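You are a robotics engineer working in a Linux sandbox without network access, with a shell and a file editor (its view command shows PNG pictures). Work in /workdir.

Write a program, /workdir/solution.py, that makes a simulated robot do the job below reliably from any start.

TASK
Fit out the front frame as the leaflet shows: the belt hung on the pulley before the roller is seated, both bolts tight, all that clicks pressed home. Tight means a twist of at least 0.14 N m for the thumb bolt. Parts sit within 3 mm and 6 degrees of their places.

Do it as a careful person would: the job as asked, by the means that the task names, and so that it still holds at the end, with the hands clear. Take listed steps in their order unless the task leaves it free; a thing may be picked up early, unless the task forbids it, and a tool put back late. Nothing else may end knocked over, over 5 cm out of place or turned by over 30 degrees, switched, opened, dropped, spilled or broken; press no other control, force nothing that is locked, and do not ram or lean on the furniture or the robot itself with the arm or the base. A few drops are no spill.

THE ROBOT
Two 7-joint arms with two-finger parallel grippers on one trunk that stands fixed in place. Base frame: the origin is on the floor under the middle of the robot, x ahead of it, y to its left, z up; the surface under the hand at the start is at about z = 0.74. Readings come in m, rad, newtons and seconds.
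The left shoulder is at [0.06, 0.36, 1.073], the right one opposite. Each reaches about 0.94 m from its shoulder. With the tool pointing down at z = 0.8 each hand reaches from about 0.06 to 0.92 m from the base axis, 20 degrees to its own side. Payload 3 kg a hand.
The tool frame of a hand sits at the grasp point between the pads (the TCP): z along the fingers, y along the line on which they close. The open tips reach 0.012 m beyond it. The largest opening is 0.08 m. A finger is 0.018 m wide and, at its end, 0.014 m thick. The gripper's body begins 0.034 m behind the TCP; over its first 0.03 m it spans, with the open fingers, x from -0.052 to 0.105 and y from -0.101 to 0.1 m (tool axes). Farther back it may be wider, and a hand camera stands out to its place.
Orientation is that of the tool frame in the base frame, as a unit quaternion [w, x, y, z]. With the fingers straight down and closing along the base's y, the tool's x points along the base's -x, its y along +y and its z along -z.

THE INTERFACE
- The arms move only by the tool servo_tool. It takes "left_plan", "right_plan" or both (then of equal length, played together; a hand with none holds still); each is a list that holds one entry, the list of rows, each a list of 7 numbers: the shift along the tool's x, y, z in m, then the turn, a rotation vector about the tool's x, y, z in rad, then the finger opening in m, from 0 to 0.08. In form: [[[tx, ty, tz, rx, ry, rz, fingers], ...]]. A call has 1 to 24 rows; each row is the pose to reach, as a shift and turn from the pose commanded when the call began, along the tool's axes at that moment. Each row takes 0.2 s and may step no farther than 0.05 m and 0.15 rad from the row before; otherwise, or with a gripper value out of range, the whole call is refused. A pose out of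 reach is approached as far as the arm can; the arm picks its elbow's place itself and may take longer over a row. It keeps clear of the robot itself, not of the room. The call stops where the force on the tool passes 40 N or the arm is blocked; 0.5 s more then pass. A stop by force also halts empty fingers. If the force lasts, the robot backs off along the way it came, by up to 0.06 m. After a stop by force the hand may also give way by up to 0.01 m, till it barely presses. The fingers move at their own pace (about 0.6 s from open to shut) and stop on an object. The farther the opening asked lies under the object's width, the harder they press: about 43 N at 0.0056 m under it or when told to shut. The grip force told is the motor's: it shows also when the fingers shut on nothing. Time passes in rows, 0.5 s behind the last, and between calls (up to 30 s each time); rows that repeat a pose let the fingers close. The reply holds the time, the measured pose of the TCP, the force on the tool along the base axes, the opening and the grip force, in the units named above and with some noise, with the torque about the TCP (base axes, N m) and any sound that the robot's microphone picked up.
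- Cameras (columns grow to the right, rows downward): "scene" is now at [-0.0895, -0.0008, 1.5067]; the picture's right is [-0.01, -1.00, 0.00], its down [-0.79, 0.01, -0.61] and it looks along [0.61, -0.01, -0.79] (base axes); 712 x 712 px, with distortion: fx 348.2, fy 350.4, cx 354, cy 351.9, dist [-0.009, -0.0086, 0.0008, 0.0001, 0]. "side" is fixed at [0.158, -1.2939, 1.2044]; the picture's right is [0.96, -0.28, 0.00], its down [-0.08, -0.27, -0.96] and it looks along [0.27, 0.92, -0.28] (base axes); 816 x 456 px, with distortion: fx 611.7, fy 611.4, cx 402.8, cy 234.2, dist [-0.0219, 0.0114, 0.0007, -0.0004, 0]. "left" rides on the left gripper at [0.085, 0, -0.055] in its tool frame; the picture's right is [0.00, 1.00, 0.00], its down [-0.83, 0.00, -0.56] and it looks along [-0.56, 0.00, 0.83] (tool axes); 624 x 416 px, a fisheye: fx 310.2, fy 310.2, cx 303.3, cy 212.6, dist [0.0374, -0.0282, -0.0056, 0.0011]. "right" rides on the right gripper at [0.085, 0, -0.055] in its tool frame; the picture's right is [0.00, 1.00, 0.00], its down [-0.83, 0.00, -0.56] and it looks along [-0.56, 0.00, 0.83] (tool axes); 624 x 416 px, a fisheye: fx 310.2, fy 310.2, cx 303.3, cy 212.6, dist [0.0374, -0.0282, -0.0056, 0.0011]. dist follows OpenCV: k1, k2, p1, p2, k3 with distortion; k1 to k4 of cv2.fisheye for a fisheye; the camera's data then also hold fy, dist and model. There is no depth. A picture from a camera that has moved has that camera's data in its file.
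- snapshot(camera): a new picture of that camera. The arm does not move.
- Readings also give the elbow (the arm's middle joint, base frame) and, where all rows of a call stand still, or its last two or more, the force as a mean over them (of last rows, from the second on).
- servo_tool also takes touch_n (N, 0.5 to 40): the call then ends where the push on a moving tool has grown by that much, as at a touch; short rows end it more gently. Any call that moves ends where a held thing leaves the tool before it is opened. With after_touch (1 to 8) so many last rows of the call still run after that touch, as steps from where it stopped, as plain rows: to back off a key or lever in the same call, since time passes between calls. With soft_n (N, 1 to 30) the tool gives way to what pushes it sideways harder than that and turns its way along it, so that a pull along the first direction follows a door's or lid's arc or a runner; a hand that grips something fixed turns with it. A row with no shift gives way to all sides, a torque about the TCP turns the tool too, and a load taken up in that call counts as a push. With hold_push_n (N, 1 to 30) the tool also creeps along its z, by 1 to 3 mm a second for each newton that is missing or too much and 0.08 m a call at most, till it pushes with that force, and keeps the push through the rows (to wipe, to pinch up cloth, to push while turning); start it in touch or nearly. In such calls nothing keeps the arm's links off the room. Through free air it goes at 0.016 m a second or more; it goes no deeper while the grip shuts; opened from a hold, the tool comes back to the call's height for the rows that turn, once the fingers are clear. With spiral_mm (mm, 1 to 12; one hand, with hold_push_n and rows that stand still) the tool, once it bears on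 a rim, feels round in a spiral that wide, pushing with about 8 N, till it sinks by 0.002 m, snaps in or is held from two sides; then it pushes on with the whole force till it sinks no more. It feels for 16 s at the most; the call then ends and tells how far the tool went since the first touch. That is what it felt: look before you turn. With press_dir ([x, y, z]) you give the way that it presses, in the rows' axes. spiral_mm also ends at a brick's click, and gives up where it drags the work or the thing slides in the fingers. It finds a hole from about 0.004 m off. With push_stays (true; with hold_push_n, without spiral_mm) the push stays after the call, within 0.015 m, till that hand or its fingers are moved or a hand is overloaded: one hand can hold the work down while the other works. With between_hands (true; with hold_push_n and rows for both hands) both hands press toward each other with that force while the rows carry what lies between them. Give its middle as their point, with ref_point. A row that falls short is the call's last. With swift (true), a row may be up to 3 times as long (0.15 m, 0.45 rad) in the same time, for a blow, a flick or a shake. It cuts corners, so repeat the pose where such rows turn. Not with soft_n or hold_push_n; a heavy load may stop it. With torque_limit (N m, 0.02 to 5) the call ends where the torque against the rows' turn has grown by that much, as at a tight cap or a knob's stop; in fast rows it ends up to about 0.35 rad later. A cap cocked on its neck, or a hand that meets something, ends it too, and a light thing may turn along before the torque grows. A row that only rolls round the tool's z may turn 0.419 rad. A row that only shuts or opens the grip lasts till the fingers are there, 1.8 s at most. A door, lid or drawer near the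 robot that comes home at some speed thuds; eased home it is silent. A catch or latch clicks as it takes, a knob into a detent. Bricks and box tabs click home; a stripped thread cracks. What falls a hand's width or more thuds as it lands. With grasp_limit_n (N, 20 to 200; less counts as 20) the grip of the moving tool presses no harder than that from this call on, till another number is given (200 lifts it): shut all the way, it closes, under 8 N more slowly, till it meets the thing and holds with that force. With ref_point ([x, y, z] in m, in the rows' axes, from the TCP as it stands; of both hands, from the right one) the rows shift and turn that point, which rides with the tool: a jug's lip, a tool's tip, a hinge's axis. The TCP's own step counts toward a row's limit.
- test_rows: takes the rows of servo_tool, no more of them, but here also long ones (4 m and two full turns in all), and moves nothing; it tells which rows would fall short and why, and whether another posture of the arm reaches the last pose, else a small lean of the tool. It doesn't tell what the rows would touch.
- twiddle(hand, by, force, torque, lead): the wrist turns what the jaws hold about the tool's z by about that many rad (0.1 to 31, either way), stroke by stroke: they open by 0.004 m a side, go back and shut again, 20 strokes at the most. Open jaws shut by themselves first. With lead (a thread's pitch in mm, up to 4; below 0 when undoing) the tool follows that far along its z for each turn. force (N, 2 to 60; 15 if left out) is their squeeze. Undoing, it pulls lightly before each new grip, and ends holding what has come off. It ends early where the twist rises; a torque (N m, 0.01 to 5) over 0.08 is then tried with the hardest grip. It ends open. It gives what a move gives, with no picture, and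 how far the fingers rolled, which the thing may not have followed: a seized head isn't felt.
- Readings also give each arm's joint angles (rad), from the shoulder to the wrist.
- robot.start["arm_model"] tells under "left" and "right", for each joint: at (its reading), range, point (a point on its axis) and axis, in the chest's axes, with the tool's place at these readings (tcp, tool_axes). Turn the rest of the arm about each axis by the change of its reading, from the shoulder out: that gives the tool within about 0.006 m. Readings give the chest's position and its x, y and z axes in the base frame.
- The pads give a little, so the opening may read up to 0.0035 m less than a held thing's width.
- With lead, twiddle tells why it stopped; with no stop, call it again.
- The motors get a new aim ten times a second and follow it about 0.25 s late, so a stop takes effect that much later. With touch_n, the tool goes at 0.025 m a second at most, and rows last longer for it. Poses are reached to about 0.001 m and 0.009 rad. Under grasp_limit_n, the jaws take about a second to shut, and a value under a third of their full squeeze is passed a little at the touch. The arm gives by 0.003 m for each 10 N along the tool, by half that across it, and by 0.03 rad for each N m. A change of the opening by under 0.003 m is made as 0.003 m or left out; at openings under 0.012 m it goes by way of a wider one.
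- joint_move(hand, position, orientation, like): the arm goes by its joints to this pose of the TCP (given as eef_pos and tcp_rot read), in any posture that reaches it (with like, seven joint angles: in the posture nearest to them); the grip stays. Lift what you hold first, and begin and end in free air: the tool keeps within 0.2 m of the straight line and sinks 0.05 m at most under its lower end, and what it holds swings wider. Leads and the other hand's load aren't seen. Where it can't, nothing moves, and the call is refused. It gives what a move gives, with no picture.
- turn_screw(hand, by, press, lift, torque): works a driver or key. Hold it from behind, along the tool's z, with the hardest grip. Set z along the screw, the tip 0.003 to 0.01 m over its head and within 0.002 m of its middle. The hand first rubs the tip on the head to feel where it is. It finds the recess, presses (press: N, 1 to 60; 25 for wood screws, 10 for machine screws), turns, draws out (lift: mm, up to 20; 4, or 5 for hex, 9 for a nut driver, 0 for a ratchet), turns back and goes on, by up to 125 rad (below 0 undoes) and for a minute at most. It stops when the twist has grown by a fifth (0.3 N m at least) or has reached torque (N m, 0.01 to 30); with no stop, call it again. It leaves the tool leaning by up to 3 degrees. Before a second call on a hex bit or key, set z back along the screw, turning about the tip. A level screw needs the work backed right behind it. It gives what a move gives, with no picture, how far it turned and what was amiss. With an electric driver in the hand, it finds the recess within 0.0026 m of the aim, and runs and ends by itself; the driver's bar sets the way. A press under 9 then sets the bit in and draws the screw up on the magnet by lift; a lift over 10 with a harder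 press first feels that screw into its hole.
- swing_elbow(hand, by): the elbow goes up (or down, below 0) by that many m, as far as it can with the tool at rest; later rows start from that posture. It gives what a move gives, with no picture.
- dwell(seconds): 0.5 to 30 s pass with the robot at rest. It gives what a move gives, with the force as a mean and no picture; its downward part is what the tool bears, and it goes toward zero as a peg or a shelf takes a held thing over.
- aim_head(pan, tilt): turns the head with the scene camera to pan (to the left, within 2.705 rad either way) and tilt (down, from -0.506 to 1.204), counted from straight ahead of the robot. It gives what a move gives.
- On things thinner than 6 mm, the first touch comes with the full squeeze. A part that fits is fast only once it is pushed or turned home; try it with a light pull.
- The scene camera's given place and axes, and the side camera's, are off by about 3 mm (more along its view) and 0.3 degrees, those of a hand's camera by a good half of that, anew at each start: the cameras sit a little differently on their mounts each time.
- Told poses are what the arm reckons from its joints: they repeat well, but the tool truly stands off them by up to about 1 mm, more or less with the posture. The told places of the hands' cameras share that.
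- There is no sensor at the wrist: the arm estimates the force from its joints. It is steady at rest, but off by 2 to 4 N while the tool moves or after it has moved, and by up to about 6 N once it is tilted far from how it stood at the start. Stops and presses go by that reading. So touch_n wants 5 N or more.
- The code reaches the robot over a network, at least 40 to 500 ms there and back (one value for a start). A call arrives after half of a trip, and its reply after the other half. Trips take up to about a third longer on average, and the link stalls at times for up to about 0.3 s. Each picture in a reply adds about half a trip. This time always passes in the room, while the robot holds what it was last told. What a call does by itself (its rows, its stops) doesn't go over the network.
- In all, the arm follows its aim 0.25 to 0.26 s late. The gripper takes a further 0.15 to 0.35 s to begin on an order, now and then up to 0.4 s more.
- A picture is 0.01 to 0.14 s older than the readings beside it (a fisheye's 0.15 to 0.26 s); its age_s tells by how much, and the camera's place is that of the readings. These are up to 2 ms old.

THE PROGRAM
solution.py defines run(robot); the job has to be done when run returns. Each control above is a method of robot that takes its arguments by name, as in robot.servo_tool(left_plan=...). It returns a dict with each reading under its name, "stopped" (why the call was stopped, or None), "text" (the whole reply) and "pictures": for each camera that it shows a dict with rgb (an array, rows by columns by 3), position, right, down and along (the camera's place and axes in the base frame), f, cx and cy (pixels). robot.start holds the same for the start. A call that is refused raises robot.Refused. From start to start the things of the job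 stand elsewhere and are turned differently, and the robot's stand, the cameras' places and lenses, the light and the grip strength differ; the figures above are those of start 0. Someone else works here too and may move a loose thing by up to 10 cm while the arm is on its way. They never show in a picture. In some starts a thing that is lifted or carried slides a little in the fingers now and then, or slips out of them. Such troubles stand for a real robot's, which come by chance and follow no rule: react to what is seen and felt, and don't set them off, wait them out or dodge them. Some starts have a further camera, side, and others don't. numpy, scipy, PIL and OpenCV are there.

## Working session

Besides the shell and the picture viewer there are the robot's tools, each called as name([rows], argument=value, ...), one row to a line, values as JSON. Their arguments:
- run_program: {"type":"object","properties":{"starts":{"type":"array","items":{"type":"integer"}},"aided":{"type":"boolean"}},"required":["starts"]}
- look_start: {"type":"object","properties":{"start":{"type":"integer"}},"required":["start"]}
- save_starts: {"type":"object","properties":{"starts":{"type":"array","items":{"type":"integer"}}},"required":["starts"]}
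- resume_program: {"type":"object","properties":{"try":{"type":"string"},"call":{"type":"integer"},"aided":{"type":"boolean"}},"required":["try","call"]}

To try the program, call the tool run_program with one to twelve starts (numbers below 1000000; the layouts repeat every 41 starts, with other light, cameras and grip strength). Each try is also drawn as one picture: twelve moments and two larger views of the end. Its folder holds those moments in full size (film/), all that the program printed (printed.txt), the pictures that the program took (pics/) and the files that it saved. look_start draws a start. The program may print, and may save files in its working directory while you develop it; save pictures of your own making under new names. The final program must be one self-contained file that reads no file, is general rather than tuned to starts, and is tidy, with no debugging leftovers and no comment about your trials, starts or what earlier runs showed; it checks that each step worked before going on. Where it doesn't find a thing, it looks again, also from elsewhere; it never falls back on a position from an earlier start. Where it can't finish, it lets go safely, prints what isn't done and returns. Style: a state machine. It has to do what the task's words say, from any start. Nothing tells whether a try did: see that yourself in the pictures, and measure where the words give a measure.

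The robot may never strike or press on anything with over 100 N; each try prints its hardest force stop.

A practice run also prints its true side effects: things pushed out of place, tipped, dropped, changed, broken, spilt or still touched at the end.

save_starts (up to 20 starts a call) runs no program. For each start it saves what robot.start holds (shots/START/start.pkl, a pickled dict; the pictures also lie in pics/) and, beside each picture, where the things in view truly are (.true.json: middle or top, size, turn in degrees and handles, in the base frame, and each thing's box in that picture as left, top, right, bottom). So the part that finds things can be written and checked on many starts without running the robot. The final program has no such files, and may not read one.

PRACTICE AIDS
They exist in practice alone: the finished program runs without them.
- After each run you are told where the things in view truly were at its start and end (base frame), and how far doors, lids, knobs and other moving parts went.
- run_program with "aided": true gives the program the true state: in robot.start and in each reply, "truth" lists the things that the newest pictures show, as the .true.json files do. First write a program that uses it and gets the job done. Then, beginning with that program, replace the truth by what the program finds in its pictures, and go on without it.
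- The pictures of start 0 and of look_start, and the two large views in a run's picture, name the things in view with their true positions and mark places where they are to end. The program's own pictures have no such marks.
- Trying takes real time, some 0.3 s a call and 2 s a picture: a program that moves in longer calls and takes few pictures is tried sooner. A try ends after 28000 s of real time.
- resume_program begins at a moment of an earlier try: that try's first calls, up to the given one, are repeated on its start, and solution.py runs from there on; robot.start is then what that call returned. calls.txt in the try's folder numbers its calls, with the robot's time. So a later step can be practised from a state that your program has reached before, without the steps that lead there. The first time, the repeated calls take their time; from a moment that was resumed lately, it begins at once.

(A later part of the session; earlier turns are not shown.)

```bash
cd /workdir/dev; cat src/10_geometry.py src/20_models.py
```

```text
import itertools
from collections import Counter
from dataclasses import dataclass
from enum import Enum, auto
from functools import cache, cached_property
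from operator import attrgetter, itemgetter

import cv2
import numpy as np
from scipy.spatial.transform import Rotation

MM = 0.001
DEG = np.pi / 180
X, Y, Z = np.eye(3)
ORIGIN = np.eye(4)


# ------------------------------------------------------------------ poses

def pose(shift=(0, 0, 0), turn=(0, 0, 0)):
    """A 4 x 4 pose from a shift and a rotation vector."""
    T = np.eye(4)
    T[:3, :3] = cv2.Rodrigues(np.array(turn, float))[0]
    T[:3, 3] = shift
    return T


def at_mm(x, y, z=0):
    return pose(np.array([x, y, z]) * MM)


def inverse(T):
    out = np.eye(4)
    out[:3, :3] = T[:3, :3].T
    out[:3, 3] = -T[:3, 3] @ T[:3, :3]
    return out


def apply(T, points):
    return np.asarray(points) @ T[:3, :3].T + T[:3, 3]


def apply_each(poses, points):
    poses = np.asarray(poses)
    return points @ poses[:, :3, :3].transpose(0, 2, 1) + poses[:, None, :3, 3]


def shifted(T, shift):
    """T moved along the outer axes."""
    out = T.copy()
    out[:3, 3] += shift
    return out


def turned(T, turn, about):
    """T turned round a point, both given in the outer axes."""
    return pose(about, turn) @ shifted(T, -np.asarray(about))


def rotvec(T):
    return Rotation.from_matrix(T[:3, :3]).as_rotvec()


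def angle_between(A, B):
    return np.arccos(np.clip(((A[:3, :3] * B[:3, :3]).sum() - 1) / 2, -1, 1))


def distance_between(A, B):
    return np.linalg.norm(A[:3, 3] - B[:3, 3])


def tilt_of(T):
    return np.arccos(np.clip(T[2, 2], -1, 1))


def blend(A, B, share):
    """The pose that share of the straight way from A to B."""
    step = inverse(A) @ B
    return A @ pose(step[:3, 3] * share, rotvec(step) * share)


def unit(v):
    return v / (np.linalg.norm(v, axis=-1, keepdims=True) + 1e-12)


def swing(start, end):
    """The shortest turn that takes one direction into another."""
    axis = np.cross(start, end)
    return unit(axis) * np.arctan2(np.linalg.norm(axis), start @ end)


def adjoint(T):
    """Maps a small shift and turn given in the axes of T to the outer axes."""
    R = T[:3, :3]
    return np.block([[R, np.cross(T[:3, 3], R.T).T], [np.zeros((3, 3)), R]])


def ticks(reach, step):
    """Evenly spaced values from -reach to reach, zero among them."""
    count = round(reach / step)
    return np.arange(-count, count + 1) * step


def grid(*axes):
    return np.stack(np.meshgrid(*axes, indexing="ij"), -1).reshape(-1, len(axes))


# ------------------------------------------------------------------ solids

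class Solid:
    """A box, or a cylinder round one of the axes, given by its extents in mm.

    One without thickness is a mark on a face. The edges of one that is not sharp are not looked for."""

    def __init__(self, x, y, z, axis=None, bore=0, sharp=True, painted=True):
        extents = np.sort(np.array([x, y, z], float)) * MM
        self.centre, self.half = extents.mean(1), (extents[:, 1] - extents[:, 0]) / 2
        self.axis, self.across = axis, [k for k in range(3) if k != axis]
        self.radius, self.bore = self.half[self.across[0]], bore / 2 * MM
        self.sharp, self.painted, self.flat = sharp, painted, self.half.min() == 0
        self.corners = self.centre + self.half * grid(*[(-1, 1)] * 3)

    def distance(self, points):
        """Signed distance of points from the surface."""
        q = np.abs(points - self.centre).T
        if self.axis is None:
            d = q - self.half[:, None]
        else:
            off_axis = np.hypot(*q[self.across])
            radial = np.maximum(off_axis - self.radius, (self.bore or -1) - off_axis)
            d = np.array([radial, q[self.axis] - self.half[self.axis]])
        return np.sqrt((np.maximum(d, 0) ** 2).sum(0)) + np.minimum(d.max(0), 0)

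    def hit(self, eye, rays, grow):
        """How far each ray runs before it enters the solid, infinite where it misses."""
        start, half = eye - self.centre, np.maximum(self.half + grow, 0)
        near, far = 0, np.inf
        for k in range(3) if self.axis is None else [self.axis]:
            middle, spread = -start[k] / rays[:, k], half[k] / np.abs(rays[:, k])
            near, far = np.maximum(near, middle - spread), np.minimum(far, middle + spread)
        if self.axis is not None:
            flat_rays, flat_start = rays[:, self.across], start[self.across]
            length = (flat_rays ** 2).sum(1)
            middle = -(flat_rays @ flat_start) / length
            outer, inner = [np.sqrt(np.maximum(middle ** 2 - (flat_start @ flat_start - r * r) / length, 0))
                            for r in (self.radius + grow, self.bore and self.bore - grow)]
            near, far = np.maximum(near, middle - outer), np.minimum(far, middle + outer)
            near = np.where(np.abs(near - middle) < inner, middle + inner, near)
        return np.where(near < far, near, np.inf)

    def line(self, middle, k, spacing):
        """Points on a line through the whole length of the solid along axis k."""
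        count = round(2 * self.half[k] / spacing)
        return middle + np.outer((np.arange(count) * 2 + 1 - count) / max(count, 1) * self.half[k], np.eye(3)[k])

    def edges(self, spacing):
        """Rows of point, tangent and two outward directions along the edges."""
        axes, rows = np.eye(3), []
        ends = [(-axes[k], axes[k]) if self.half[k] else (axes[k],) for k in range(3)]
        if self.axis is None:
            for k in range(3):
                for a, b in itertools.product(ends[k - 1], ends[k - 2]):
                    rows.append((self.line(self.centre + (a + b) * self.half, k, spacing), axes[k], a, b))
        else:
            a, b = axes[self.across]
            for radius, end in itertools.product({self.radius, self.bore or self.radius}, ends[self.axis]):
                turn = np.linspace(0, 2 * np.pi, max(6, round(2 * np.pi * radius / spacing)), False)[:, None]
                spoke, tangent = np.cos(turn) * a + np.sin(turn) * b, np.cos(turn) * b - np.sin(turn) * a
                rows.append((self.centre + end * self.half + radius * spoke, tangent, spoke, end))
        return np.concatenate([np.stack(np.broadcast_arrays(*row), 1) for row in rows])

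    def flanks(self, eye, spacing):
        """Points and tangents of the two straight outlines that a cylinder shows to the eye."""
        u, v = (eye - self.centre)[self.across]
        a, b = np.eye(3)[self.across]
        turns = np.arctan2(v, u) + np.array([-1, 1]) * np.arccos(self.radius / max(np.hypot(u, v), self.radius))
        points = np.concatenate([self.line(self.centre + self.radius * (np.cos(t) * a + np.sin(t) * b),
                                           self.axis, spacing) for t in turns])
        return points, np.tile(np.eye(3)[self.axis], (len(points), 1))

    def skin(self, spacing):
        """Points spread over the whole surface."""
        points = grid(*[np.linspace(-1, 1, max(2, int(np.ceil(2 * h / spacing)) + 1)) for h in self.half])
        points = points[np.abs(points).max(1) == 1]
        if self.axis is not None:
            reach = np.abs(points[:, self.across]).max(1)
            points[:, self.across] = unit(points[:, self.across]) * reach[:, None]
            points = points[reach * self.radius >= self.bore]
        return self.centre + points * self.half


def span(middle, size):
    return middle - size / 2, middle + size / 2


def block(size_x, size_y, z, at=(0, 0), **more):
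    return Solid(span(at[0], size_x), span(at[1], size_y), z, **more)


def post(diameter, z, at=(0, 0), **more):
    """An upright cylinder."""
    return Solid(span(at[0], diameter), span(at[1], diameter), z, axis=2, **more)


def drum(diameter, y, height=0, **more):
    """A cylinder that lies along y."""
    return Solid(span(0, diameter), y, span(height, diameter), axis=1, **more)


def spot(diameter, x, height):
    """A round mark on a face that looks along x."""
    return Solid((x, x), span(0, diameter), span(height, diameter), axis=0)


class Shape:
    """Solids that together make one thing."""

    def __init__(self, *solids):
        self.solids = solids
        self.massive = [s for s in solids if not s.flat]
        corners = np.concatenate([s.corners for s in solids])
        self.low, self.high = corners.min(0), corners.max(0)
        self.centre, self.radius = (self.low + self.high) / 2, np.linalg.norm(self.high - self.low) / 2

    def distance(self, points):
        return np.min([s.distance(points) for s in self.massive], 0)

    def hit(self, eye, rays, grow=0.0):
        rays = np.where(np.abs(rays) < 1e-9, 1e-9, rays)
        return np.min([s.hit(eye, rays, grow) for s in self.massive], 0)

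    @cached_property
    def painted(self):
        return Shape(*[s for s in self.massive if s.painted])

    @cached_property
    def skin(self):
        return np.concatenate([s.skin(max(3 * MM, self.radius / 22)) for s in self.massive])

    @cache
    def creases(self, spacing):
        """Points and tangents of the marks, and of the edges that no other solid covers or continues."""
        found = []
        for solid in (s for s in self.solids if s.sharp):
            points, tangents, a, b = solid.edges(spacing).transpose(1, 0, 2)
            filled = sum(self.distance(points + 0.2 * MM * (i * a + j * b)) < 0 for i in (-1, 1) for j in (-1, 1))
            keep = (filled % 2 == 1) | solid.flat
            found.append((points[keep], tangents[keep]))
        return found

    def outline(self, eye, spacing):
        """Points and tangents of all lines that the shape shows to the eye."""
        flanks = [s.flanks(eye, spacing) for s in self.massive if s.sharp and s.axis is not None]
        points, tangents = map(np.concatenate, zip(*self.creases(spacing), *flanks))
        reach = np.linalg.norm(points - eye, axis=1)
        seen = self.hit(eye, unit(points - eye), -0.1 * MM) > reach - 0.1 * MM
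        return points[seen], tangents[seen]


class Body:
    """A shape that stands at a pose."""

    def __init__(self, shape, place):
        self.shape, self.pose, self.back = shape, place, inverse(place)
        self.centre = apply(place, shape.centre)

    @cached_property
    def top(self):
        return apply(self.pose, self.shape.skin)[:, 2].max()

    @cached_property
    def boxes(self):
        """Lowest and highest corner of each solid, in the outer axes."""
        corners = np.array([apply(self.pose, s.corners) for s in self.shape.massive])
        return corners.min(1), corners.max(1)

    def hit(self, eye, rays, grow=0.0):
        lengths = np.full(len(rays), np.inf)
        towards = self.centre - eye
        near = towards @ towards - (rays @ towards) ** 2 < (self.shape.radius + 2 * grow) ** 2
        if near.any():
            lengths[near] = self.shape.hit(apply(self.back, eye), rays[near] @ self.pose[:3, :3], grow)
        return lengths


def hidden(eye, points, bodies, grow=1 * MM):
    """Which points the bodies hide from the eye."""
    rays, reach = unit(points - eye), np.linalg.norm(points - eye, axis=1)
    behind = np.zeros(len(points), bool)
    for body in bodies:
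        behind |= body.hit(eye, rays, grow) < reach - 3 * grow
    return behind


def gaps(points, bodies, most):
    """How far each point is from the nearest of the bodies, up to a most."""
    flat = points.reshape(-1, 3)
    order = np.argsort(flat[:, 1])
    xs, ys, zs = flat[order].T.copy()
    lowest, highest = flat.min(0) - most, flat.max(0) + most
    result = np.full(len(flat), most)
    for body in bodies:
        lows, highs = body.boxes
        for k in np.flatnonzero(((lows < highest) & (highs > lowest)).all(1)):
            low, high = lows[k] - most, highs[k] + most
            a, b = np.searchsorted(ys, (low[1], high[1]))
            near = order[a:b][(zs[a:b] < high[2]) & (xs[a:b] > low[0]) & (xs[a:b] < high[0])]
            if len(near):
                found = body.shape.massive[k].distance(apply(body.back, flat[near]))
                result[near] = np.minimum(result[near], found)
    return result.reshape(points.shape[:-1])


# ------------------------------------------------------------------ the work
# Sizes are in mm. The bench axes have their origin on the table under the middle of the frame,
# x along its arms toward the beam, y to the left and z up.

LEFT, RIGHT = 1, -1
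SIDES = (LEFT, RIGHT)
TABLE_HEIGHT = 0.74
TABLE = Shape(Solid((-275, 430), (-1000, 465), (-200, 0)))
TRAY = Solid((-3, 85), (-200, 200), (30, 34.3))


def frame_side(s):
    """One arm of the frame with its wheel bracket and the block that it stands on."""
    def y(a, b):
        return s * a, s * b

    solids = [Solid((-117.5, 85), y(200, 220), (30, 70)), Solid((-111, 109), y(195.7, 223.8), (0, 30)),
              Solid((7, 12), y(220, 260), (30.5, 50)), Solid((68, 73), y(220, 260), (30.5, 50)),
              post(6.3, (70, 79), (-102, s * 210)), post(7, (70, 79), (100, s * 198)),
              post(6.4, (70, 70), (-60, s * 210)), Solid((114.5, 117.5), y(110, 130), (0, 63)),
              Solid((117.5, 140), y(110, 130), (0, 5), sharp=False)]
    for cheek in y(226, 231), y(251, 256):
        solids += [Solid((12, 68), cheek, (30.5, 41)), Solid((12, 35.5), cheek, (41, 56)),
                   Solid((44.5, 68), cheek, (41, 56))]
    return solids + [block(4, 20, (70, 78), (x, s * 210), sharp=False) for x in (-69.5, -50.5)]


FRAME = Shape(
    TRAY, Solid((-3, -0.4), (-200, 200), (34.3, 38)), Solid((85, 114.5), (-9.4, 9.4), (30, 58.5)),
    *[Solid((85, 114.5), (s * 9.4, s * 220), (30, 70)) for s in SIDES], block(14.3, 75.3, (70, 70), (99.9, -90.2)),
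    post(3.8, (34.3, 46.5), (42, 83.5)), post(3.8, (34.3, 46.5), (42, 177.5)),
    post(5.8, (34.3, 46.5), (48, -40)), post(5.8, (34.3, 46.5), (48, -110)),
    post(32, (34.3, 45), (42, 30), bore=27), post(22.3, (70, 77), (99.7, 59.7), bore=18),
    block(19, 23.5, (34.3, 51), (15.7, -166.2)), block(13.9, 17.5, (51, 51), (15.7, -166.2)),
    block(25.5, 36, (70, 77), (100, 120), sharp=False), *frame_side(LEFT), *frame_side(RIGHT))

STANDS = Shape(
    Solid((-217, -157), (-105, 148), (0, 6)), *[block(52, 20, (6, 62), (-187, y)) for y in (-91, 134)],
    *[block(47, 43, (0, 4), (-60, s * 405)) for s in SIDES],
    *[block(8, 32, (4, 9), (x, s * 405)) for s in SIDES for x in (-78, -42)],
    *[block(32, 32, (0, 19.3), (25, s * 405)) for s in SIDES])

NEXT_JOB = Shape(Solid((-280, -40), (-900, -480), (0, 14)), Solid((-35, 100), (-900, -545), (0, 75)),
                 Solid((125, 350), (-900, -595), (0, 260)))

LEAFLET = Shape(Solid((0, 1), (-210, 210), (3, 303)), Solid((0, 0), (-200, 200), (11, 275)))
LEAFLET_STAND = Shape(Solid((-7, 150), (-218, 218), (-5, 310)))
LEAFLET_LEAN = pose(turn=30 * DEG * Y)


@dataclass(frozen=True)
class Paint:
    """A colour in shares of the table's, and how far shade may dim and light may raise it."""
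    colour: tuple
    darkest: float = 0.45
    brightest: float = 1.6
    on_top: bool = False    # it stands out only on the faces that look up


RIBBED, CREAM = Paint(None, on_top=True), Paint((1.5, 1.47, 1.44), 0.84, on_top=True)
NAVY, GREY, BLACK = Paint((0.55, 0.6, 0.69), 0.4, 1.2), Paint((0.6, 0.6, 0.63), 0.7, 1.25), Paint((0.3, 0.3, 0.31), 0.2, 1.4)
GREEN, BLUE, YELLOW = Paint((0.24, 0.51, 0.31)), Paint((0.19, 0.41, 0.85)), Paint((1.25, 1.04, 0.26))
ORANGE, SCARLET, CRIMSON = Paint((1.2, 0.62, 0.25)), Paint((1.13, 0.42, 0.3)), Paint((1.2, 0.4, 0.39), 0.3)


@dataclass(frozen=True)
class Grip:
    """Faces to take a part by: the turn of the closing line off the part's y (None: any), their distance
    apart, and the band of heights that the pads may cover."""
    turn: float
    width: float
    band: tuple


@dataclass(eq=False)
class Kind:
    """A sort of part, in its own axes: upright as it is fitted, the origin under its middle."""
    name: str
    shape: Shape
    paint: Paint
    ways_round: int         # how many turns about z look and fit alike; 0 for any
    grips: list
    rim: float              # how far above its seat it first meets the frame
    soft: bool = False
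    clicks: bool = False
    let_go: float = 0       # how far above its seat the fingers have to leave it
    stands: tuple = ()      # the holders on the bench that are made for it

    @cached_property
    def turns(self):
        """The turns about its z that leave the part as it was."""
        return [pose(turn=angle * Z) for angle in np.linspace(0, 2 * np.pi, self.ways_round or 24, False)]

    def spins(self, place):
        """Whether a turn about the vertical makes no difference to it at this pose."""
        return self.ways_round == 0 and abs(place[2, 2]) > 0.98


MODULE = Kind("power module", Shape(
    block(51, 110.5, (0, 2), painted=False), block(43.6, 76.3, (2, 20)),
    *[block(1.6, 76.3, (20, 30.4), (6 * k, 0)) for k in np.arange(-3.5, 4)],
    *[post(6.8, (2, 2), (0, s * 47)) for s in SIDES]), RIBBED, 2, [Grip(90, 44, (20, 30))], rim=13)
CAPACITOR = Kind("capacitor", Shape(post(24.7, (0, 36.2)), post(19, (36.2, 36.2))),
                 GREEN, 0, [Grip(None, 25, (14, 36))], rim=11)
SENSOR = Kind("sensor", Shape(block(11.7, 15.7, (0, 42)), *[spot(4, s * 5.85, 35) for s in SIDES]),
              ORANGE, 2, [Grip(0, 16, (21, 42)), Grip(90, 12, (21, 42))], rim=17, clicks=True)
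PAD = Kind("motor pad", Shape(post(32, (0, 2.5), bore=8), post(23.7, (2.5, 18), bore=8)),
           BLUE, 0, [Grip(None, 24, (4.5, 18))], rim=13, soft=True)
GROMMET = Kind("cord grommet", Shape(
    block(31.5, 17.5, (0, 22)), *[block(2.8, 27.5, (0, 22), (s * 17.15, 0)) for s in SIDES],
    *[spot(7, s * 18.55, 10) for s in SIDES]), CREAM, 2, [Grip(0, 18, (13.5, 22)), Grip(90, 37, (4, 22))], rim=12)
BREAKER = Kind("breaker", Shape(post(15.3, (0, 20)), post(9.5, (20, 24))),
               YELLOW, 0, [Grip(None, 16, (9, 20))], rim=7, clicks=True)
SWITCH = Kind("switch", Shape(block(17.5, 27.7, (0, 17)), block(14, 22, (17, 20))),
              CRIMSON, 2, [Grip(0, 28, (9, 17)), Grip(90, 18, (9, 17))], rim=7, clicks=True)
WHEEL = Kind("wheel", Shape(drum(49.4, span(0, 16.6), 25), drum(7.6, span(0, 29.5), 25, painted=False)),
             GREY, 2, [Grip(0, 18, (41, 50))], rim=15, let_go=10.5, stands=tuple(at_mm(-60, s * 405, 4.3) for s in SIDES))
HOOD = Kind("hood", Shape(block(62.6, 36, (0, 28))), BLACK, 2, [Grip(90, 63, (9, 28)), Grip(0, 36.5, (21.5, 28))], rim=20, clicks=True)
BELT = Kind("belt", Shape(post(99.7, (0, 9.4), bore=93)), BLACK, 0, [], rim=0)
ROLLER = Kind("roller", Shape(
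    drum(40, (-180, 180), painted=False), drum(72, (-155, -152)), drum(63, (-171, -155)), drum(72, (-174, -171)),
    drum(12, (-199, 199), painted=False), *[block(14, 24, (-4, 4), (0, s * 211), painted=False) for s in SIDES],
    *[post(7.2, (4, 4), (0, s * 210)) for s in SIDES]),
    BLACK, 1, [Grip(90, 40, (-9, 9))], rim=8, stands=(at_mm(-187, 0, 73),))
BOLT = Kind("thumb bolt", Shape(post(24, (28, 40)), post(6, (0, 28), painted=False)),
            None, 0, [Grip(None, 24, (30, 40))], rim=28, stands=tuple(at_mm(25, s * 405, 2.7) for s in SIDES))
BUMPER = Kind("bumper", Shape(post(27.7, (0, 16)), post(23, (16, 19.5))), BLACK, 0, [Grip(None, 28, (2.5, 16))], rim=9, soft=True)
CUSHION = Kind("cushion", Shape(post(25.6, (0, 13.9))), SCARLET, 0, [Grip(None, 26, (2.5, 14))], rim=9, soft=True)

# The belt round the pulley's axis, in the roller's axes, and how far below that it hangs.
BELT_ON_PULLEY, BELT_SAG = at_mm(0, -163, 0) @ pose(turn=90 * DEG * X) @ at_mm(0, 0, -4.7), 15 * MM
# Its way there: over the shaft, past the frame's arm, across the flange, and sideways into the groove.
BELT_WAY = np.array([(-10, -80, 3), (-10, -35, 3), (-2, -22, 3), (6, -13, 2), (7, -5, 1), (10, -2, 0), (13, 0, 0)]) * MM

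# The leaflet's steps in their order, as the kind of part and its seat.
STEPS = [
    (MODULE, at_mm(42, 130.3, 34)), (CAPACITOR, at_mm(42, 30, 34)),
    (PAD, at_mm(48, -40, 34)), (PAD, at_mm(48, -110, 34)), (SENSOR, at_mm(15.8, -166.1, 34)),
    (BREAKER, at_mm(99.8, 59.8, 70)), (GROMMET, at_mm(99.8, 0, 58.5)), (SWITCH, at_mm(99.8, 119.8, 70)),
    *[(WHEEL, at_mm(40, s * 241, 20)) for s in SIDES],
    *[(HOOD, at_mm(40, -s * 241, 50)) for s in SIDES],
    (BELT, None), (ROLLER, at_mm(-60, 0, 74)),
    *[(BOLT, at_mm(-60, -s * 210, 50)) for s in SIDES],
    *[step for s in SIDES for step in ((BUMPER, at_mm(100, s * 198, 70)), (CUSHION, at_mm(-102, s * 210, 70)))]]


@cache
def gripper(opening_mm):
    """The fingers and the rest of the hand, in the tool's axes."""
    w = opening_mm / 2
    steps = [(9, 0, 14.5, (-6, 12)), (9.5, 7, 19, (-12, -6)), (10, 10, 25, (-20, -12)), (11, 10, 28, (-34, -20))]
    fingers = [Solid((-x, x), (s * (w + inner), s * (w + outer)), z) for x, inner, outer, z in steps for s in SIDES]
    return Shape(*fingers), Shape(
        Solid((-21, 21), (-102, 102), (-100, -34)), Solid((-52, -21), (-17, 17), (-80, -44)),
        Solid((72, 110), (-14, 14), (-84, -46)), Solid((21, 80), (-8, 8), (-100, -68)), post(90, (-170, -100)))
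```

```bash
cd /workdir/dev; cat src/60_job.py; cat src/40_hand.py
```

```text
# ------------------------------------------------------------------ the job

ATTEMPTS, MOST_LOOKS = 8, 16
BOLT_TORQUE, BOLT_PITCH = 0.2, 1.0
SEATED = 1.5 * MM


class State(Enum):
    ORIENT = auto()
    SEARCH = auto()
    CHOOSE = auto()
    APPROACH = auto()
    GRASP = auto()
    CARRY = auto()
    SET_ASIDE = auto()
    INSERT = auto()
    HANG = auto()
    TIGHTEN = auto()
    RELEASE = auto()
    INSPECT = auto()
    PRESS = auto()
    ADVANCE = auto()
    RECOVER = auto()
    FINISH = auto()
    END = auto()


class Job:
    """The state machine. Each state is a method that returns the next state."""

    def __init__(self, robot):
        self.robot, self.readings = robot, dict(robot.start)
        self.bench, self.hands, self.transfer = Bench(), [], Transfer()
        self.steps, self.attempts = list(STEPS), 0

    def run(self, state=State.ORIENT):
        while state is not State.END:
            mark(self, state)  #DBG
            try:
                state = getattr(self, state.name.lower())()
            except (Hindered, self.robot.Refused) as trouble:
                print(f"{self.kind.name}, {state.name.lower()}: {trouble}")
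                state = State.FINISH if state is State.RECOVER else State.END if state is State.FINISH else State.RECOVER

    @property
    def kind(self):
        return self.steps[0][0]

    @property
    def seat(self):
        if self.kind is BELT:
            return shifted(self.roller.pose @ BELT_ON_PULLEY, -BELT_SAG * Z)
        return self.steps[0][1]

    @property
    def roller(self):
        return next(piece for piece in self.bench.pieces if piece.kind is ROLLER)

    @property
    def hand(self):
        return self.transfer.hand

    @property
    def piece(self):
        return self.transfer.piece

    @property
    def held(self):
        """The pose of the piece in the fingers."""
        return self.hand.pose @ inverse(self.transfer.hold)

    def travel(self, hand, end, load=()):
        """Bring a hand to a pose, the other one out of its way first."""
        bodies = self.bench.bodies()
        for other in self.hands:
            if other is not hand and distance_between(other.aim, other.rest) > 30 * MM:
                other.move(*route(other, other.aim, other.rest, bodies))
        hand.move(*route(hand, hand.aim, end, bodies, load), pace=CARRY if load else FAST)

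    def look_over(self, spots, worth):
        """A view from wherever the most worth of the spots is in sight."""
        bodies = self.bench.bodies()
        for _, hand, tool in lookouts(self.hands, spots, worth, bodies):
            if room([tool], FULL_OPENING, bodies) > 10 * MM and hand.reaches(route(hand, hand.aim, tool, bodies)):
                hand.opening = FULL_OPENING
                self.travel(hand, tool)
                return self.bench.look(hand)
        raise Hindered("nowhere to look from")

    def tool_at(self, goal):
        """The tool pose that brings the held piece to a goal, with the least turn."""
        tools = [goal @ turn @ self.transfer.hold for turn in self.piece.kind.turns]
        return min(tools, key=lambda tool: angle_between(tool, self.hand.aim))

    # -------------------------------------------------------------- states

    def orient(self):
        """Raise the hands and find the frame and the leaflet with the head's camera."""
        place = find_frame(View(self.readings["pictures"]["scene"]))
        self.hands = [Hand(self.robot, side, self.readings, place) for side in SIDES]
        for hand in self.hands:
            hand.move(shifted(hand.aim, max(hand.rest[2, 3] - hand.aim[2, 3], 0) * Z), hand.rest)
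        view = View(self.robot.snapshot(camera="scene")["pictures"]["scene"])
        camera = Camera(find_frame(view), spread_of((7, 7, 1), (0.08, 0.08, 0.8)), spread_of((3, 3, 5), 0.3))
        self.roller.pose = ROLLER.stands[0]
        camera.register(view, self.bench.bodies()[1:])
        leaflet = nudge(LEAFLET, find_leaflet(view), [view], self.bench.bodies(), 42 * MM, 12 * DEG)
        note("  frame", p6(camera.bench), view.frame_score, "leaflet", p6(leaflet))  #DBG
        self.bench.fixtures.append(Body(LEAFLET_STAND, leaflet))
        return State.SEARCH

    def search(self):
        """Look from one place after another, first where the missing pieces were last, until they are found."""
        spots = FLOOR[1::3, 1::3].reshape(-1, 3) + 12 * MM * Z
        worth, views = 0.01, []
        for piece in self.bench.missing:
            if piece.lost_at is None:
                worth += np.where(spots[:, 0] < 0.24, 1, 0.2) * (spots[:, 2] < 20 * MM)
            else:
                worth += np.exp(-(np.linalg.norm((spots - piece.lost_at)[:, :2], axis=1) / 0.12) ** 2)
        at_first = worth.sum()
        while self.bench.missing and len(views) < MOST_LOOKS:
            views.append(self.look_over(spots, worth))
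            self.bench.review(views[-1])
            worth[views[-1].shows(spots, self.bench.bodies())
                  & (np.linalg.norm(spots - views[-1].eye, axis=1) < SIGHT_RANGE)] *= 0.15
            note("  search", len(views), worth.sum() / at_first, [p.kind.name for p in self.bench.missing][:5])  #DBG
            if worth.sum() < 0.2 * at_first:
                self.bench.discover(views, FAIR_MATCH if len(views) < MOST_LOOKS / 2 else WEAK_MATCH)
        return State.FINISH if self.bench.missing else State.CHOOSE

    def choose(self):
        """Plan how the next piece gets to its seat, or else to where it is easier to take."""
        self.attempts += 1
        if self.attempts > ATTEMPTS:
            return State.FINISH
        if self.bench.missing:
            return State.SEARCH
        piece = min((p for p in self.bench.pieces if p.kind is self.kind and not p.fitted),
                    key=lambda p: distance_between(p.pose, self.seat))
        bodies = self.bench.bodies(piece)
        if self.kind is BELT:
            self.transfer = plan_belt(self.hands, piece, self.roller.pose, bodies)
        else:
            self.transfer = plan_transfer(self.hands, piece, shifted(self.seat, self.kind.let_go * MM * Z), bodies)
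        if not self.hand:
            self.transfer = plan_aside(self.hands, piece, bodies)
        return State.APPROACH if self.hand else State.FINISH

    def approach(self):
        """Go over the piece and see that it still lies as planned."""
        hand, piece, pick = self.hand, self.piece, self.transfer.pick
        hand.opening = FULL_OPENING
        self.travel(hand, pick.way[-1])
        view = self.bench.look(hand)
        match = settle(piece.kind, piece.pose, [view], self.bench.bodies(piece), 5 * MM)
        note("  hover", p6(inverse(piece.pose) @ match.pose), match.score, match.share)  #DBG
        if match.share > 0.3 and match.score < NO_MATCH + 0.15:
            piece.lose(piece.pose)
        elif match.share > 0.3:
            change = match.pose @ inverse(piece.pose)
            piece.pose, pick.way = match.pose, [change @ tool for tool in pick.way]
        self.bench.review(view)
        return State.SEARCH if self.bench.missing else State.GRASP

    def grasp(self):
        """Come down round the piece, close on it and lift it."""
        hand, piece, pick = self.hand, self.piece, self.transfer.pick
        hand.opening = pick.opening
        if hand.feel(*pick.way[::-1], pace=5 * MM):
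            raise Hindered("the hand met something on its way down")
        hand.opening = self.transfer.width - 3 * MM if piece.kind.soft else 0
        hand.follow([piece.pose @ self.turn_at_pick() @ self.transfer.hold] * 4)
        if not self.grips():
            raise Hindered(f"the fingers closed to {hand.width / MM:.0f} mm")
        piece.lose(piece.pose)
        hand.move(*[tool @ inverse(pick.way[0]) @ hand.aim for tool in pick.way[1:]], pace=SLOW)
        return State.HANG if piece.kind is BELT else State.CARRY

    def turn_at_pick(self):
        return min(self.piece.kind.turns, key=lambda turn: angle_between(self.piece.pose @ turn @ self.transfer.hold, self.hand.aim))

    def grips(self):
        return abs(self.hand.width - self.transfer.width) < 5 * MM and self.hand.width > self.hand.opening + 0.6 * MM

    def carry(self):
        """Bring the piece over its goal and see how it sits in the fingers."""
        hand, kind, transfer = self.hand, self.piece.kind, self.transfer
        put = put_access(hand, kind, transfer.hold, transfer.width, transfer.goal, self.bench.bodies())
        if not put.way:
            raise Hindered("no room at its place")
        self.travel(hand, shifted(put.way[0], (kind.rim - kind.let_go + 12) * MM * Z), [apply(inverse(transfer.hold), kind.shape.skin)])
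        if not self.grips():
            raise Hindered("it has left the fingers")
        view = self.bench.look(hand, [Body(kind.shape, self.held)])
        if kind is not ROLLER:
            match = locate_held(kind, self.held, hand.pose, view, self.bench.bodies())
            transfer.hold = inverse(match.pose) @ hand.pose
        return State.SET_ASIDE if transfer.aside else State.INSERT

    def set_aside(self):
        self.hand.feel(shifted(self.tool_at(self.transfer.goal), -5 * MM * Z))
        return State.RELEASE

    def insert(self):
        """Lower the piece, feel round for the seat if it bears on the rim, and push it in."""
        hand, kind, tool = self.hand, self.kind, self.tool_at(self.transfer.goal)
        hand.clicked = False
        hand.move(shifted(tool, (kind.rim - kind.let_go + 6) * MM * Z), pace=SLOW)
        touched = hand.feel(shifted(tool, 0 if kind.let_go else -4 * MM * Z))
        note("  high", (hand.pose[2, 3] - tool[2, 3]) / MM)  #DBG
        if touched and hand.pose[2, 3] - tool[2, 3] > (kind.rim - 3.5) * MM:
            if not hand.feel_round():
                raise Hindered("it does not sink into its seat")
            note("  high", (hand.pose[2, 3] - tool[2, 3]) / MM)  #DBG
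        if kind is BOLT:
            return State.TIGHTEN
        if not kind.let_go:
            hand.push_down(14 if kind in (ROLLER, MODULE) else FIRM_PUSH)
            note("  high", (hand.pose[2, 3] - tool[2, 3]) / MM)  #DBG
        return State.RELEASE

    def hang(self):
        """Stand the belt up beside the roller's end and thread it onto the pulley."""
        hand, transfer = self.hand, self.transfer
        start = shifted(transfer.goal, BELT_WAY[0]) @ transfer.hold
        self.travel(hand, start, [apply(inverse(transfer.hold), BELT.shape.skin)])
        view = self.bench.look(hand, [Body(BELT.shape, self.held)])
        transfer.hold = inverse(locate_held(BELT, self.held, hand.pose, view, self.bench.bodies()).pose) @ hand.pose
        if hand.feel(*[shifted(transfer.goal, shift) @ transfer.hold for shift in BELT_WAY], pace=4 * MM):
            raise Hindered("it caught on its way")
        self.bench.look(hand)  #DBG
        hand.set_fingers(9 * MM)
        hand.move(hand.aim @ pose(-HOVER * Z), pace=SLOW / 2)
        self.piece.pose = self.seat
        return State.INSPECT

    def tighten(self):
        hand = self.hand
        for _ in range(4):
            reply = hand.call("twiddle", hand=hand.name, by=31, force=20, torque=BOLT_TORQUE, lead=BOLT_PITCH)
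            note(reply["text"])  #DBG
            hand.forget_aim()
            if reply["stopped"] or "twist" in reply["text"]:
                break
        return State.RELEASE

    def release(self):
        hand = self.hand
        hand.set_fingers(self.transfer.width + 6 * MM)
        self.piece.pose = self.transfer.goal
        hand.move(shifted(hand.aim, 50 * MM * Z), pace=SLOW)
        return State.INSPECT

    def inspect(self):
        """See that the piece has stayed where it was put."""
        view, piece = self.bench.look(self.hand), self.piece
        match = settle(piece.kind, piece.pose, [view], self.bench.bodies(piece), 5 * MM)
        note("  inspect", p6(inverse(piece.pose) @ match.pose), match.score, match.share)  #DBG
        if self.transfer.aside:
            piece.lose(piece.pose)
            return State.SEARCH
        return State.ADVANCE if piece.kind in (BELT, ROLLER, BOLT) or self.hand.clicked else State.PRESS

    def press(self):
        """Press the piece home with the shut fingers; how deep they get tells whether it is seated."""
        hand, top = self.hand, apply(self.seat, self.kind.shape.high * Z)
        tool = press_access(hand, top, self.bench.bodies(self.piece)).way[0]
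        hand.opening = 0
        self.travel(hand, shifted(tool, (self.kind.rim + 4) * MM * Z))
        hand.feel(shifted(tool, -5 * MM * Z))
        note("  top", (hand.pose[2, 3] - tool[2, 3]) / MM)  #DBG
        hand.push_down(FIRM_PUSH)
        proud = hand.pose[2, 3] - tool[2, 3]
        note("  top", proud / MM)  #DBG
        hand.move(shifted(hand.aim, 40 * MM * Z))
        return State.ADVANCE

    def advance(self):
        self.piece.pose, self.piece.fitted = self.seat, True
        if self.kind is ROLLER:
            next(p for p in self.bench.pieces if p.kind is BELT).pose = shifted(self.seat @ BELT_ON_PULLEY, -BELT_SAG * Z)
        if len(self.steps) == 1:
            return State.FINISH
        self.steps, self.attempts = self.steps[1:], 0
        return State.CHOOSE

    def recover(self):
        hand = self.hand
        if hand and self.piece.pose is None and self.grips() and self.piece.kind is not BELT:
            self.attempts += 1
            hand.move(shifted(hand.aim, 20 * MM * Z), pace=SLOW)
            return State.CARRY if self.attempts < ATTEMPTS else State.FINISH
        if hand:
            hand.failed_at.append(self.transfer.pick.way[0])
            hand.set_fingers(min(hand.width + 10 * MM, FULL_OPENING))
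            hand.move(shifted(hand.aim, HOVER * Z), pace=SLOW)
            self.piece.lose(hand.pose)
        return State.CHOOSE

    def finish(self):
        for hand in self.hands:
            hand.move(*route(hand, hand.aim, hand.rest, self.bench.bodies()))
        print("Not done:", [piece.kind.name for piece in self.bench.pieces if not piece.fitted])
        return State.END


def run(robot):
    Job(robot).run()


# ------------------------------------------------------------------ arms

DOWN = pose(turn=np.pi * Y)
FULL_OPENING = 80 * MM
FAST, CARRY, SLOW, CREEP = 45 * MM, 30 * MM, 10 * MM, 2 * MM    # the longest row of a move
TOUCH, FIRM_PUSH = 8, 27    # N


class Hindered(Exception):
    """Something did not go as it was meant to."""


def tool_pose(place, yaw=0.0, lean=0.0):
    """The tool pointing down, then leaning so that the fingers point ahead, then turned by yaw."""
    return pose(place, yaw * Z) @ pose(turn=-lean * Y) @ DOWN


class Hand:
    """One arm with its gripper and its camera. Poses are in the bench axes unless they are called told."""

    def __init__(self, robot, side, readings, bench):
        self.robot, self.side, self.readings = robot, side, readings
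        self.name = "left" if side == LEFT else "right"
        self.told_shoulder = np.add(readings["chest position"], readings["arm_model"][self.name]["point"][0])
        self.told_aim, self.arrivals, self.opening = self.told, 1, FULL_OPENING
        self.base, self.failed_at, self.clicked = inverse(bench), [], False
        self.camera = Camera(bench, spread_of((7, 7, 1), (0.08, 0.08, 0.8)), spread_of((1.5, 1.5, 3), 0.2))
        self.field = View(readings["pictures"][self.name])
        self.field.blind(gripper(80)[0].solids, self.told)
        self.lens = inverse(self.told) @ self.field.told

    @property
    def told(self):
        w, x, y, z = self.readings[self.name + "_tcp_rot"]
        return pose(self.readings[self.name + "_eef_pos"], Rotation.from_quat([x, y, z, w]).as_rotvec())

    @property
    def pose(self):
        return self.base @ self.told

    @property
    def aim(self):
        """The pose last commanded, from which the next rows count."""
        return self.base @ self.told_aim

    @property
    def shoulder(self):
        return apply(self.base, self.told_shoulder)

    @property
    def width(self):
        return self.readings[self.name + "_width"]

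    @property
    def rest(self):
        """Where the hand waits, high up on its own side."""
        return tool_pose(self.shoulder + (0.52, 0.13 * self.side, 0.02))

    def posture(self, T):
        """A pose as the arm sees it: bearing, distance and height from the shoulder, then the tool's swing
        off plumb and its yaw, both counted from that bearing."""
        x, y, z = T[:3, 3] - self.shoulder
        bearing = np.arctan2(y, x)
        facing = pose(turn=-bearing * Z) @ T
        tilt = swing(-Z, facing[:3, 2])
        level = pose(turn=-tilt) @ facing @ DOWN
        middle = -45 * DEG * self.side
        yaw = (np.arctan2(level[1, 0], level[0, 0]) - middle + np.pi) % (2 * np.pi) - np.pi + middle
        return np.r_[bearing, np.hypot(x, y), z, tilt, yaw]

    def between(self, A, B, shares):
        """Poses on the way from A to B, curving round the shoulder and turning as the wrist allows."""
        start, end = self.posture(A), self.posture(B)
        return [pose(self.shoulder, p[0] * Z) @ pose((p[1], 0, p[2]), p[3:6]) @ pose(turn=p[6] * Z) @ DOWN
                for p in start + np.outer(shares, end - start)]

    def strain(self, T):
        """How near a pose takes the arm to the ends of its stretch and of its wrist's turn: 1 at an end."""
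        flange = apply(T, -0.207 * Z) - self.shoulder
        wrist = flange - 0.088 * unit(flange - (flange @ T[:3, 2]) * T[:3, 2])
        bearing, *_, yaw = self.posture(T)
        turn = yaw + bearing - np.arctan2(flange[1], flange[0]) + 45 * DEG * self.side
        return max(abs(np.linalg.norm(wrist) - 0.465) / 0.24, abs(turn) / (150 * DEG))

    def plan(self, poses):
        steps = inverse(self.aim) @ np.array(poses)
        return {self.name + "_plan": [[np.r_[s[:3, 3], rotvec(s), self.opening].tolist() for s in steps]]}

    def reaches(self, targets):
        """Whether the arm can pass through all these poses in turn."""
        poses = []
        for A, B in zip([self.aim, *targets], targets):
            count = 1 + int(np.linalg.norm(self.posture(A) - self.posture(B)) / 1.3)
            poses += self.between(A, B, np.arange(1, count + 1) / count)
        try:
            return "short" not in self.robot.test_rows(**self.plan(poses))["text"]
        except self.robot.Refused:
            return False

    def call(self, control, **arguments):
        reply = getattr(self.robot, control)(**arguments)
        self.readings.update(reply)
        self.clicked |= any(line.startswith("heard") and ("snap" in line or "click" in line) for line in reply["text"].splitlines())
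        return reply

    def glide(self, A, B, pace):
        """Row poses from A to B that set off and arrive gently."""
        marks = self.between(A, B, np.linspace(0, 1, 9))
        rows = 8 * max(max(distance_between(a, b) / pace, angle_between(a, b) / 0.135) for a, b in zip(marks, marks[1:]))
        steps = np.convolve(np.ones(1 + int(rows)), np.ones(3 if pace > SLOW and rows > 1 else 2))
        return self.between(A, B, np.cumsum(steps) / steps.sum())

    def forget_aim(self):
        """After the arm has moved by itself, only its reading tells what is commanded."""
        self.told_aim, self.arrivals = self.told, 0

    def follow(self, poses, **options):
        """Play row poses until they end or the robot stops them. Returns why it stopped, if it did."""
        for first in range(0, len(poses), 22):
            rows = poses[first:first + 22]
            reply = self.call("servo_tool", **self.plan(rows + 2 * rows[-1:]), **options)
            start, self.told_aim = self.told_aim, inverse(self.base) @ rows[-1]
            if "on the row's line" in reply["text"]:
                way, gone = (T[:3, 3] - start[:3, 3] for T in (self.told_aim, self.told))
                self.told_aim = blend(start, self.told_aim, gone @ way / max(way @ way, 1e-9))
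            elif "measured one" in reply["text"]:
                self.forget_aim()
            if reply["stopped"]:
                return reply["stopped"]
        return None

    def through(self, targets, pace):
        return [T for A, B in zip((self.aim, *targets), targets) for T in self.glide(A, B, pace)]

    def move(self, *targets, pace=FAST):
        """Go through free air. Each arrival also refines what is known of the commanded pose."""
        stopped = self.follow(self.through(targets, pace))
        if stopped or distance_between(self.aim, self.pose) > 8 * MM or angle_between(self.aim, self.pose) > 3 * DEG:
            raise Hindered(stopped or "the arm fell short")
        self.arrivals += 1
        self.told_aim = blend(self.told_aim, self.told, max(1 / self.arrivals, 0.2))

    def feel(self, *targets, newtons=TOUCH, pace=CREEP):
        """Go through the targets until the push has grown by so much. Returns whether it has."""
        stopped = self.follow(self.through(targets, pace), touch_n=newtons)
        if stopped and "as was asked" not in stopped:
            raise Hindered(stopped)
        return bool(stopped)

    def feel_round(self):
        """Bear down lightly and circle until what is held sinks in. Returns whether it has."""
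        reply = self.call("servo_tool", **self.plan([self.aim] * 8), hold_push_n=12, spiral_mm=4, press_dir=(-self.aim[2, :3]).tolist())
        self.forget_aim()
        return bool(reply["stopped"])

    def push_down(self, newtons):
        self.feel(shifted(self.aim, -19 * MM * Z), newtons=newtons, pace=1 * MM)

    def set_fingers(self, opening, **options):
        self.opening = np.clip(opening, 0, FULL_OPENING)
        self.follow([self.aim] * 3, **options)

    def look(self, others):
        """A picture whose place is taken from the frame's edges in it."""
        view = View(self.call("snapshot", camera=self.name)["pictures"][self.name])
        view.blind(gripper(round(self.width / MM))[0].solids, view.told @ inverse(self.lens @ self.camera.mount))
        self.base = self.camera.register(view, others)
        return view
```

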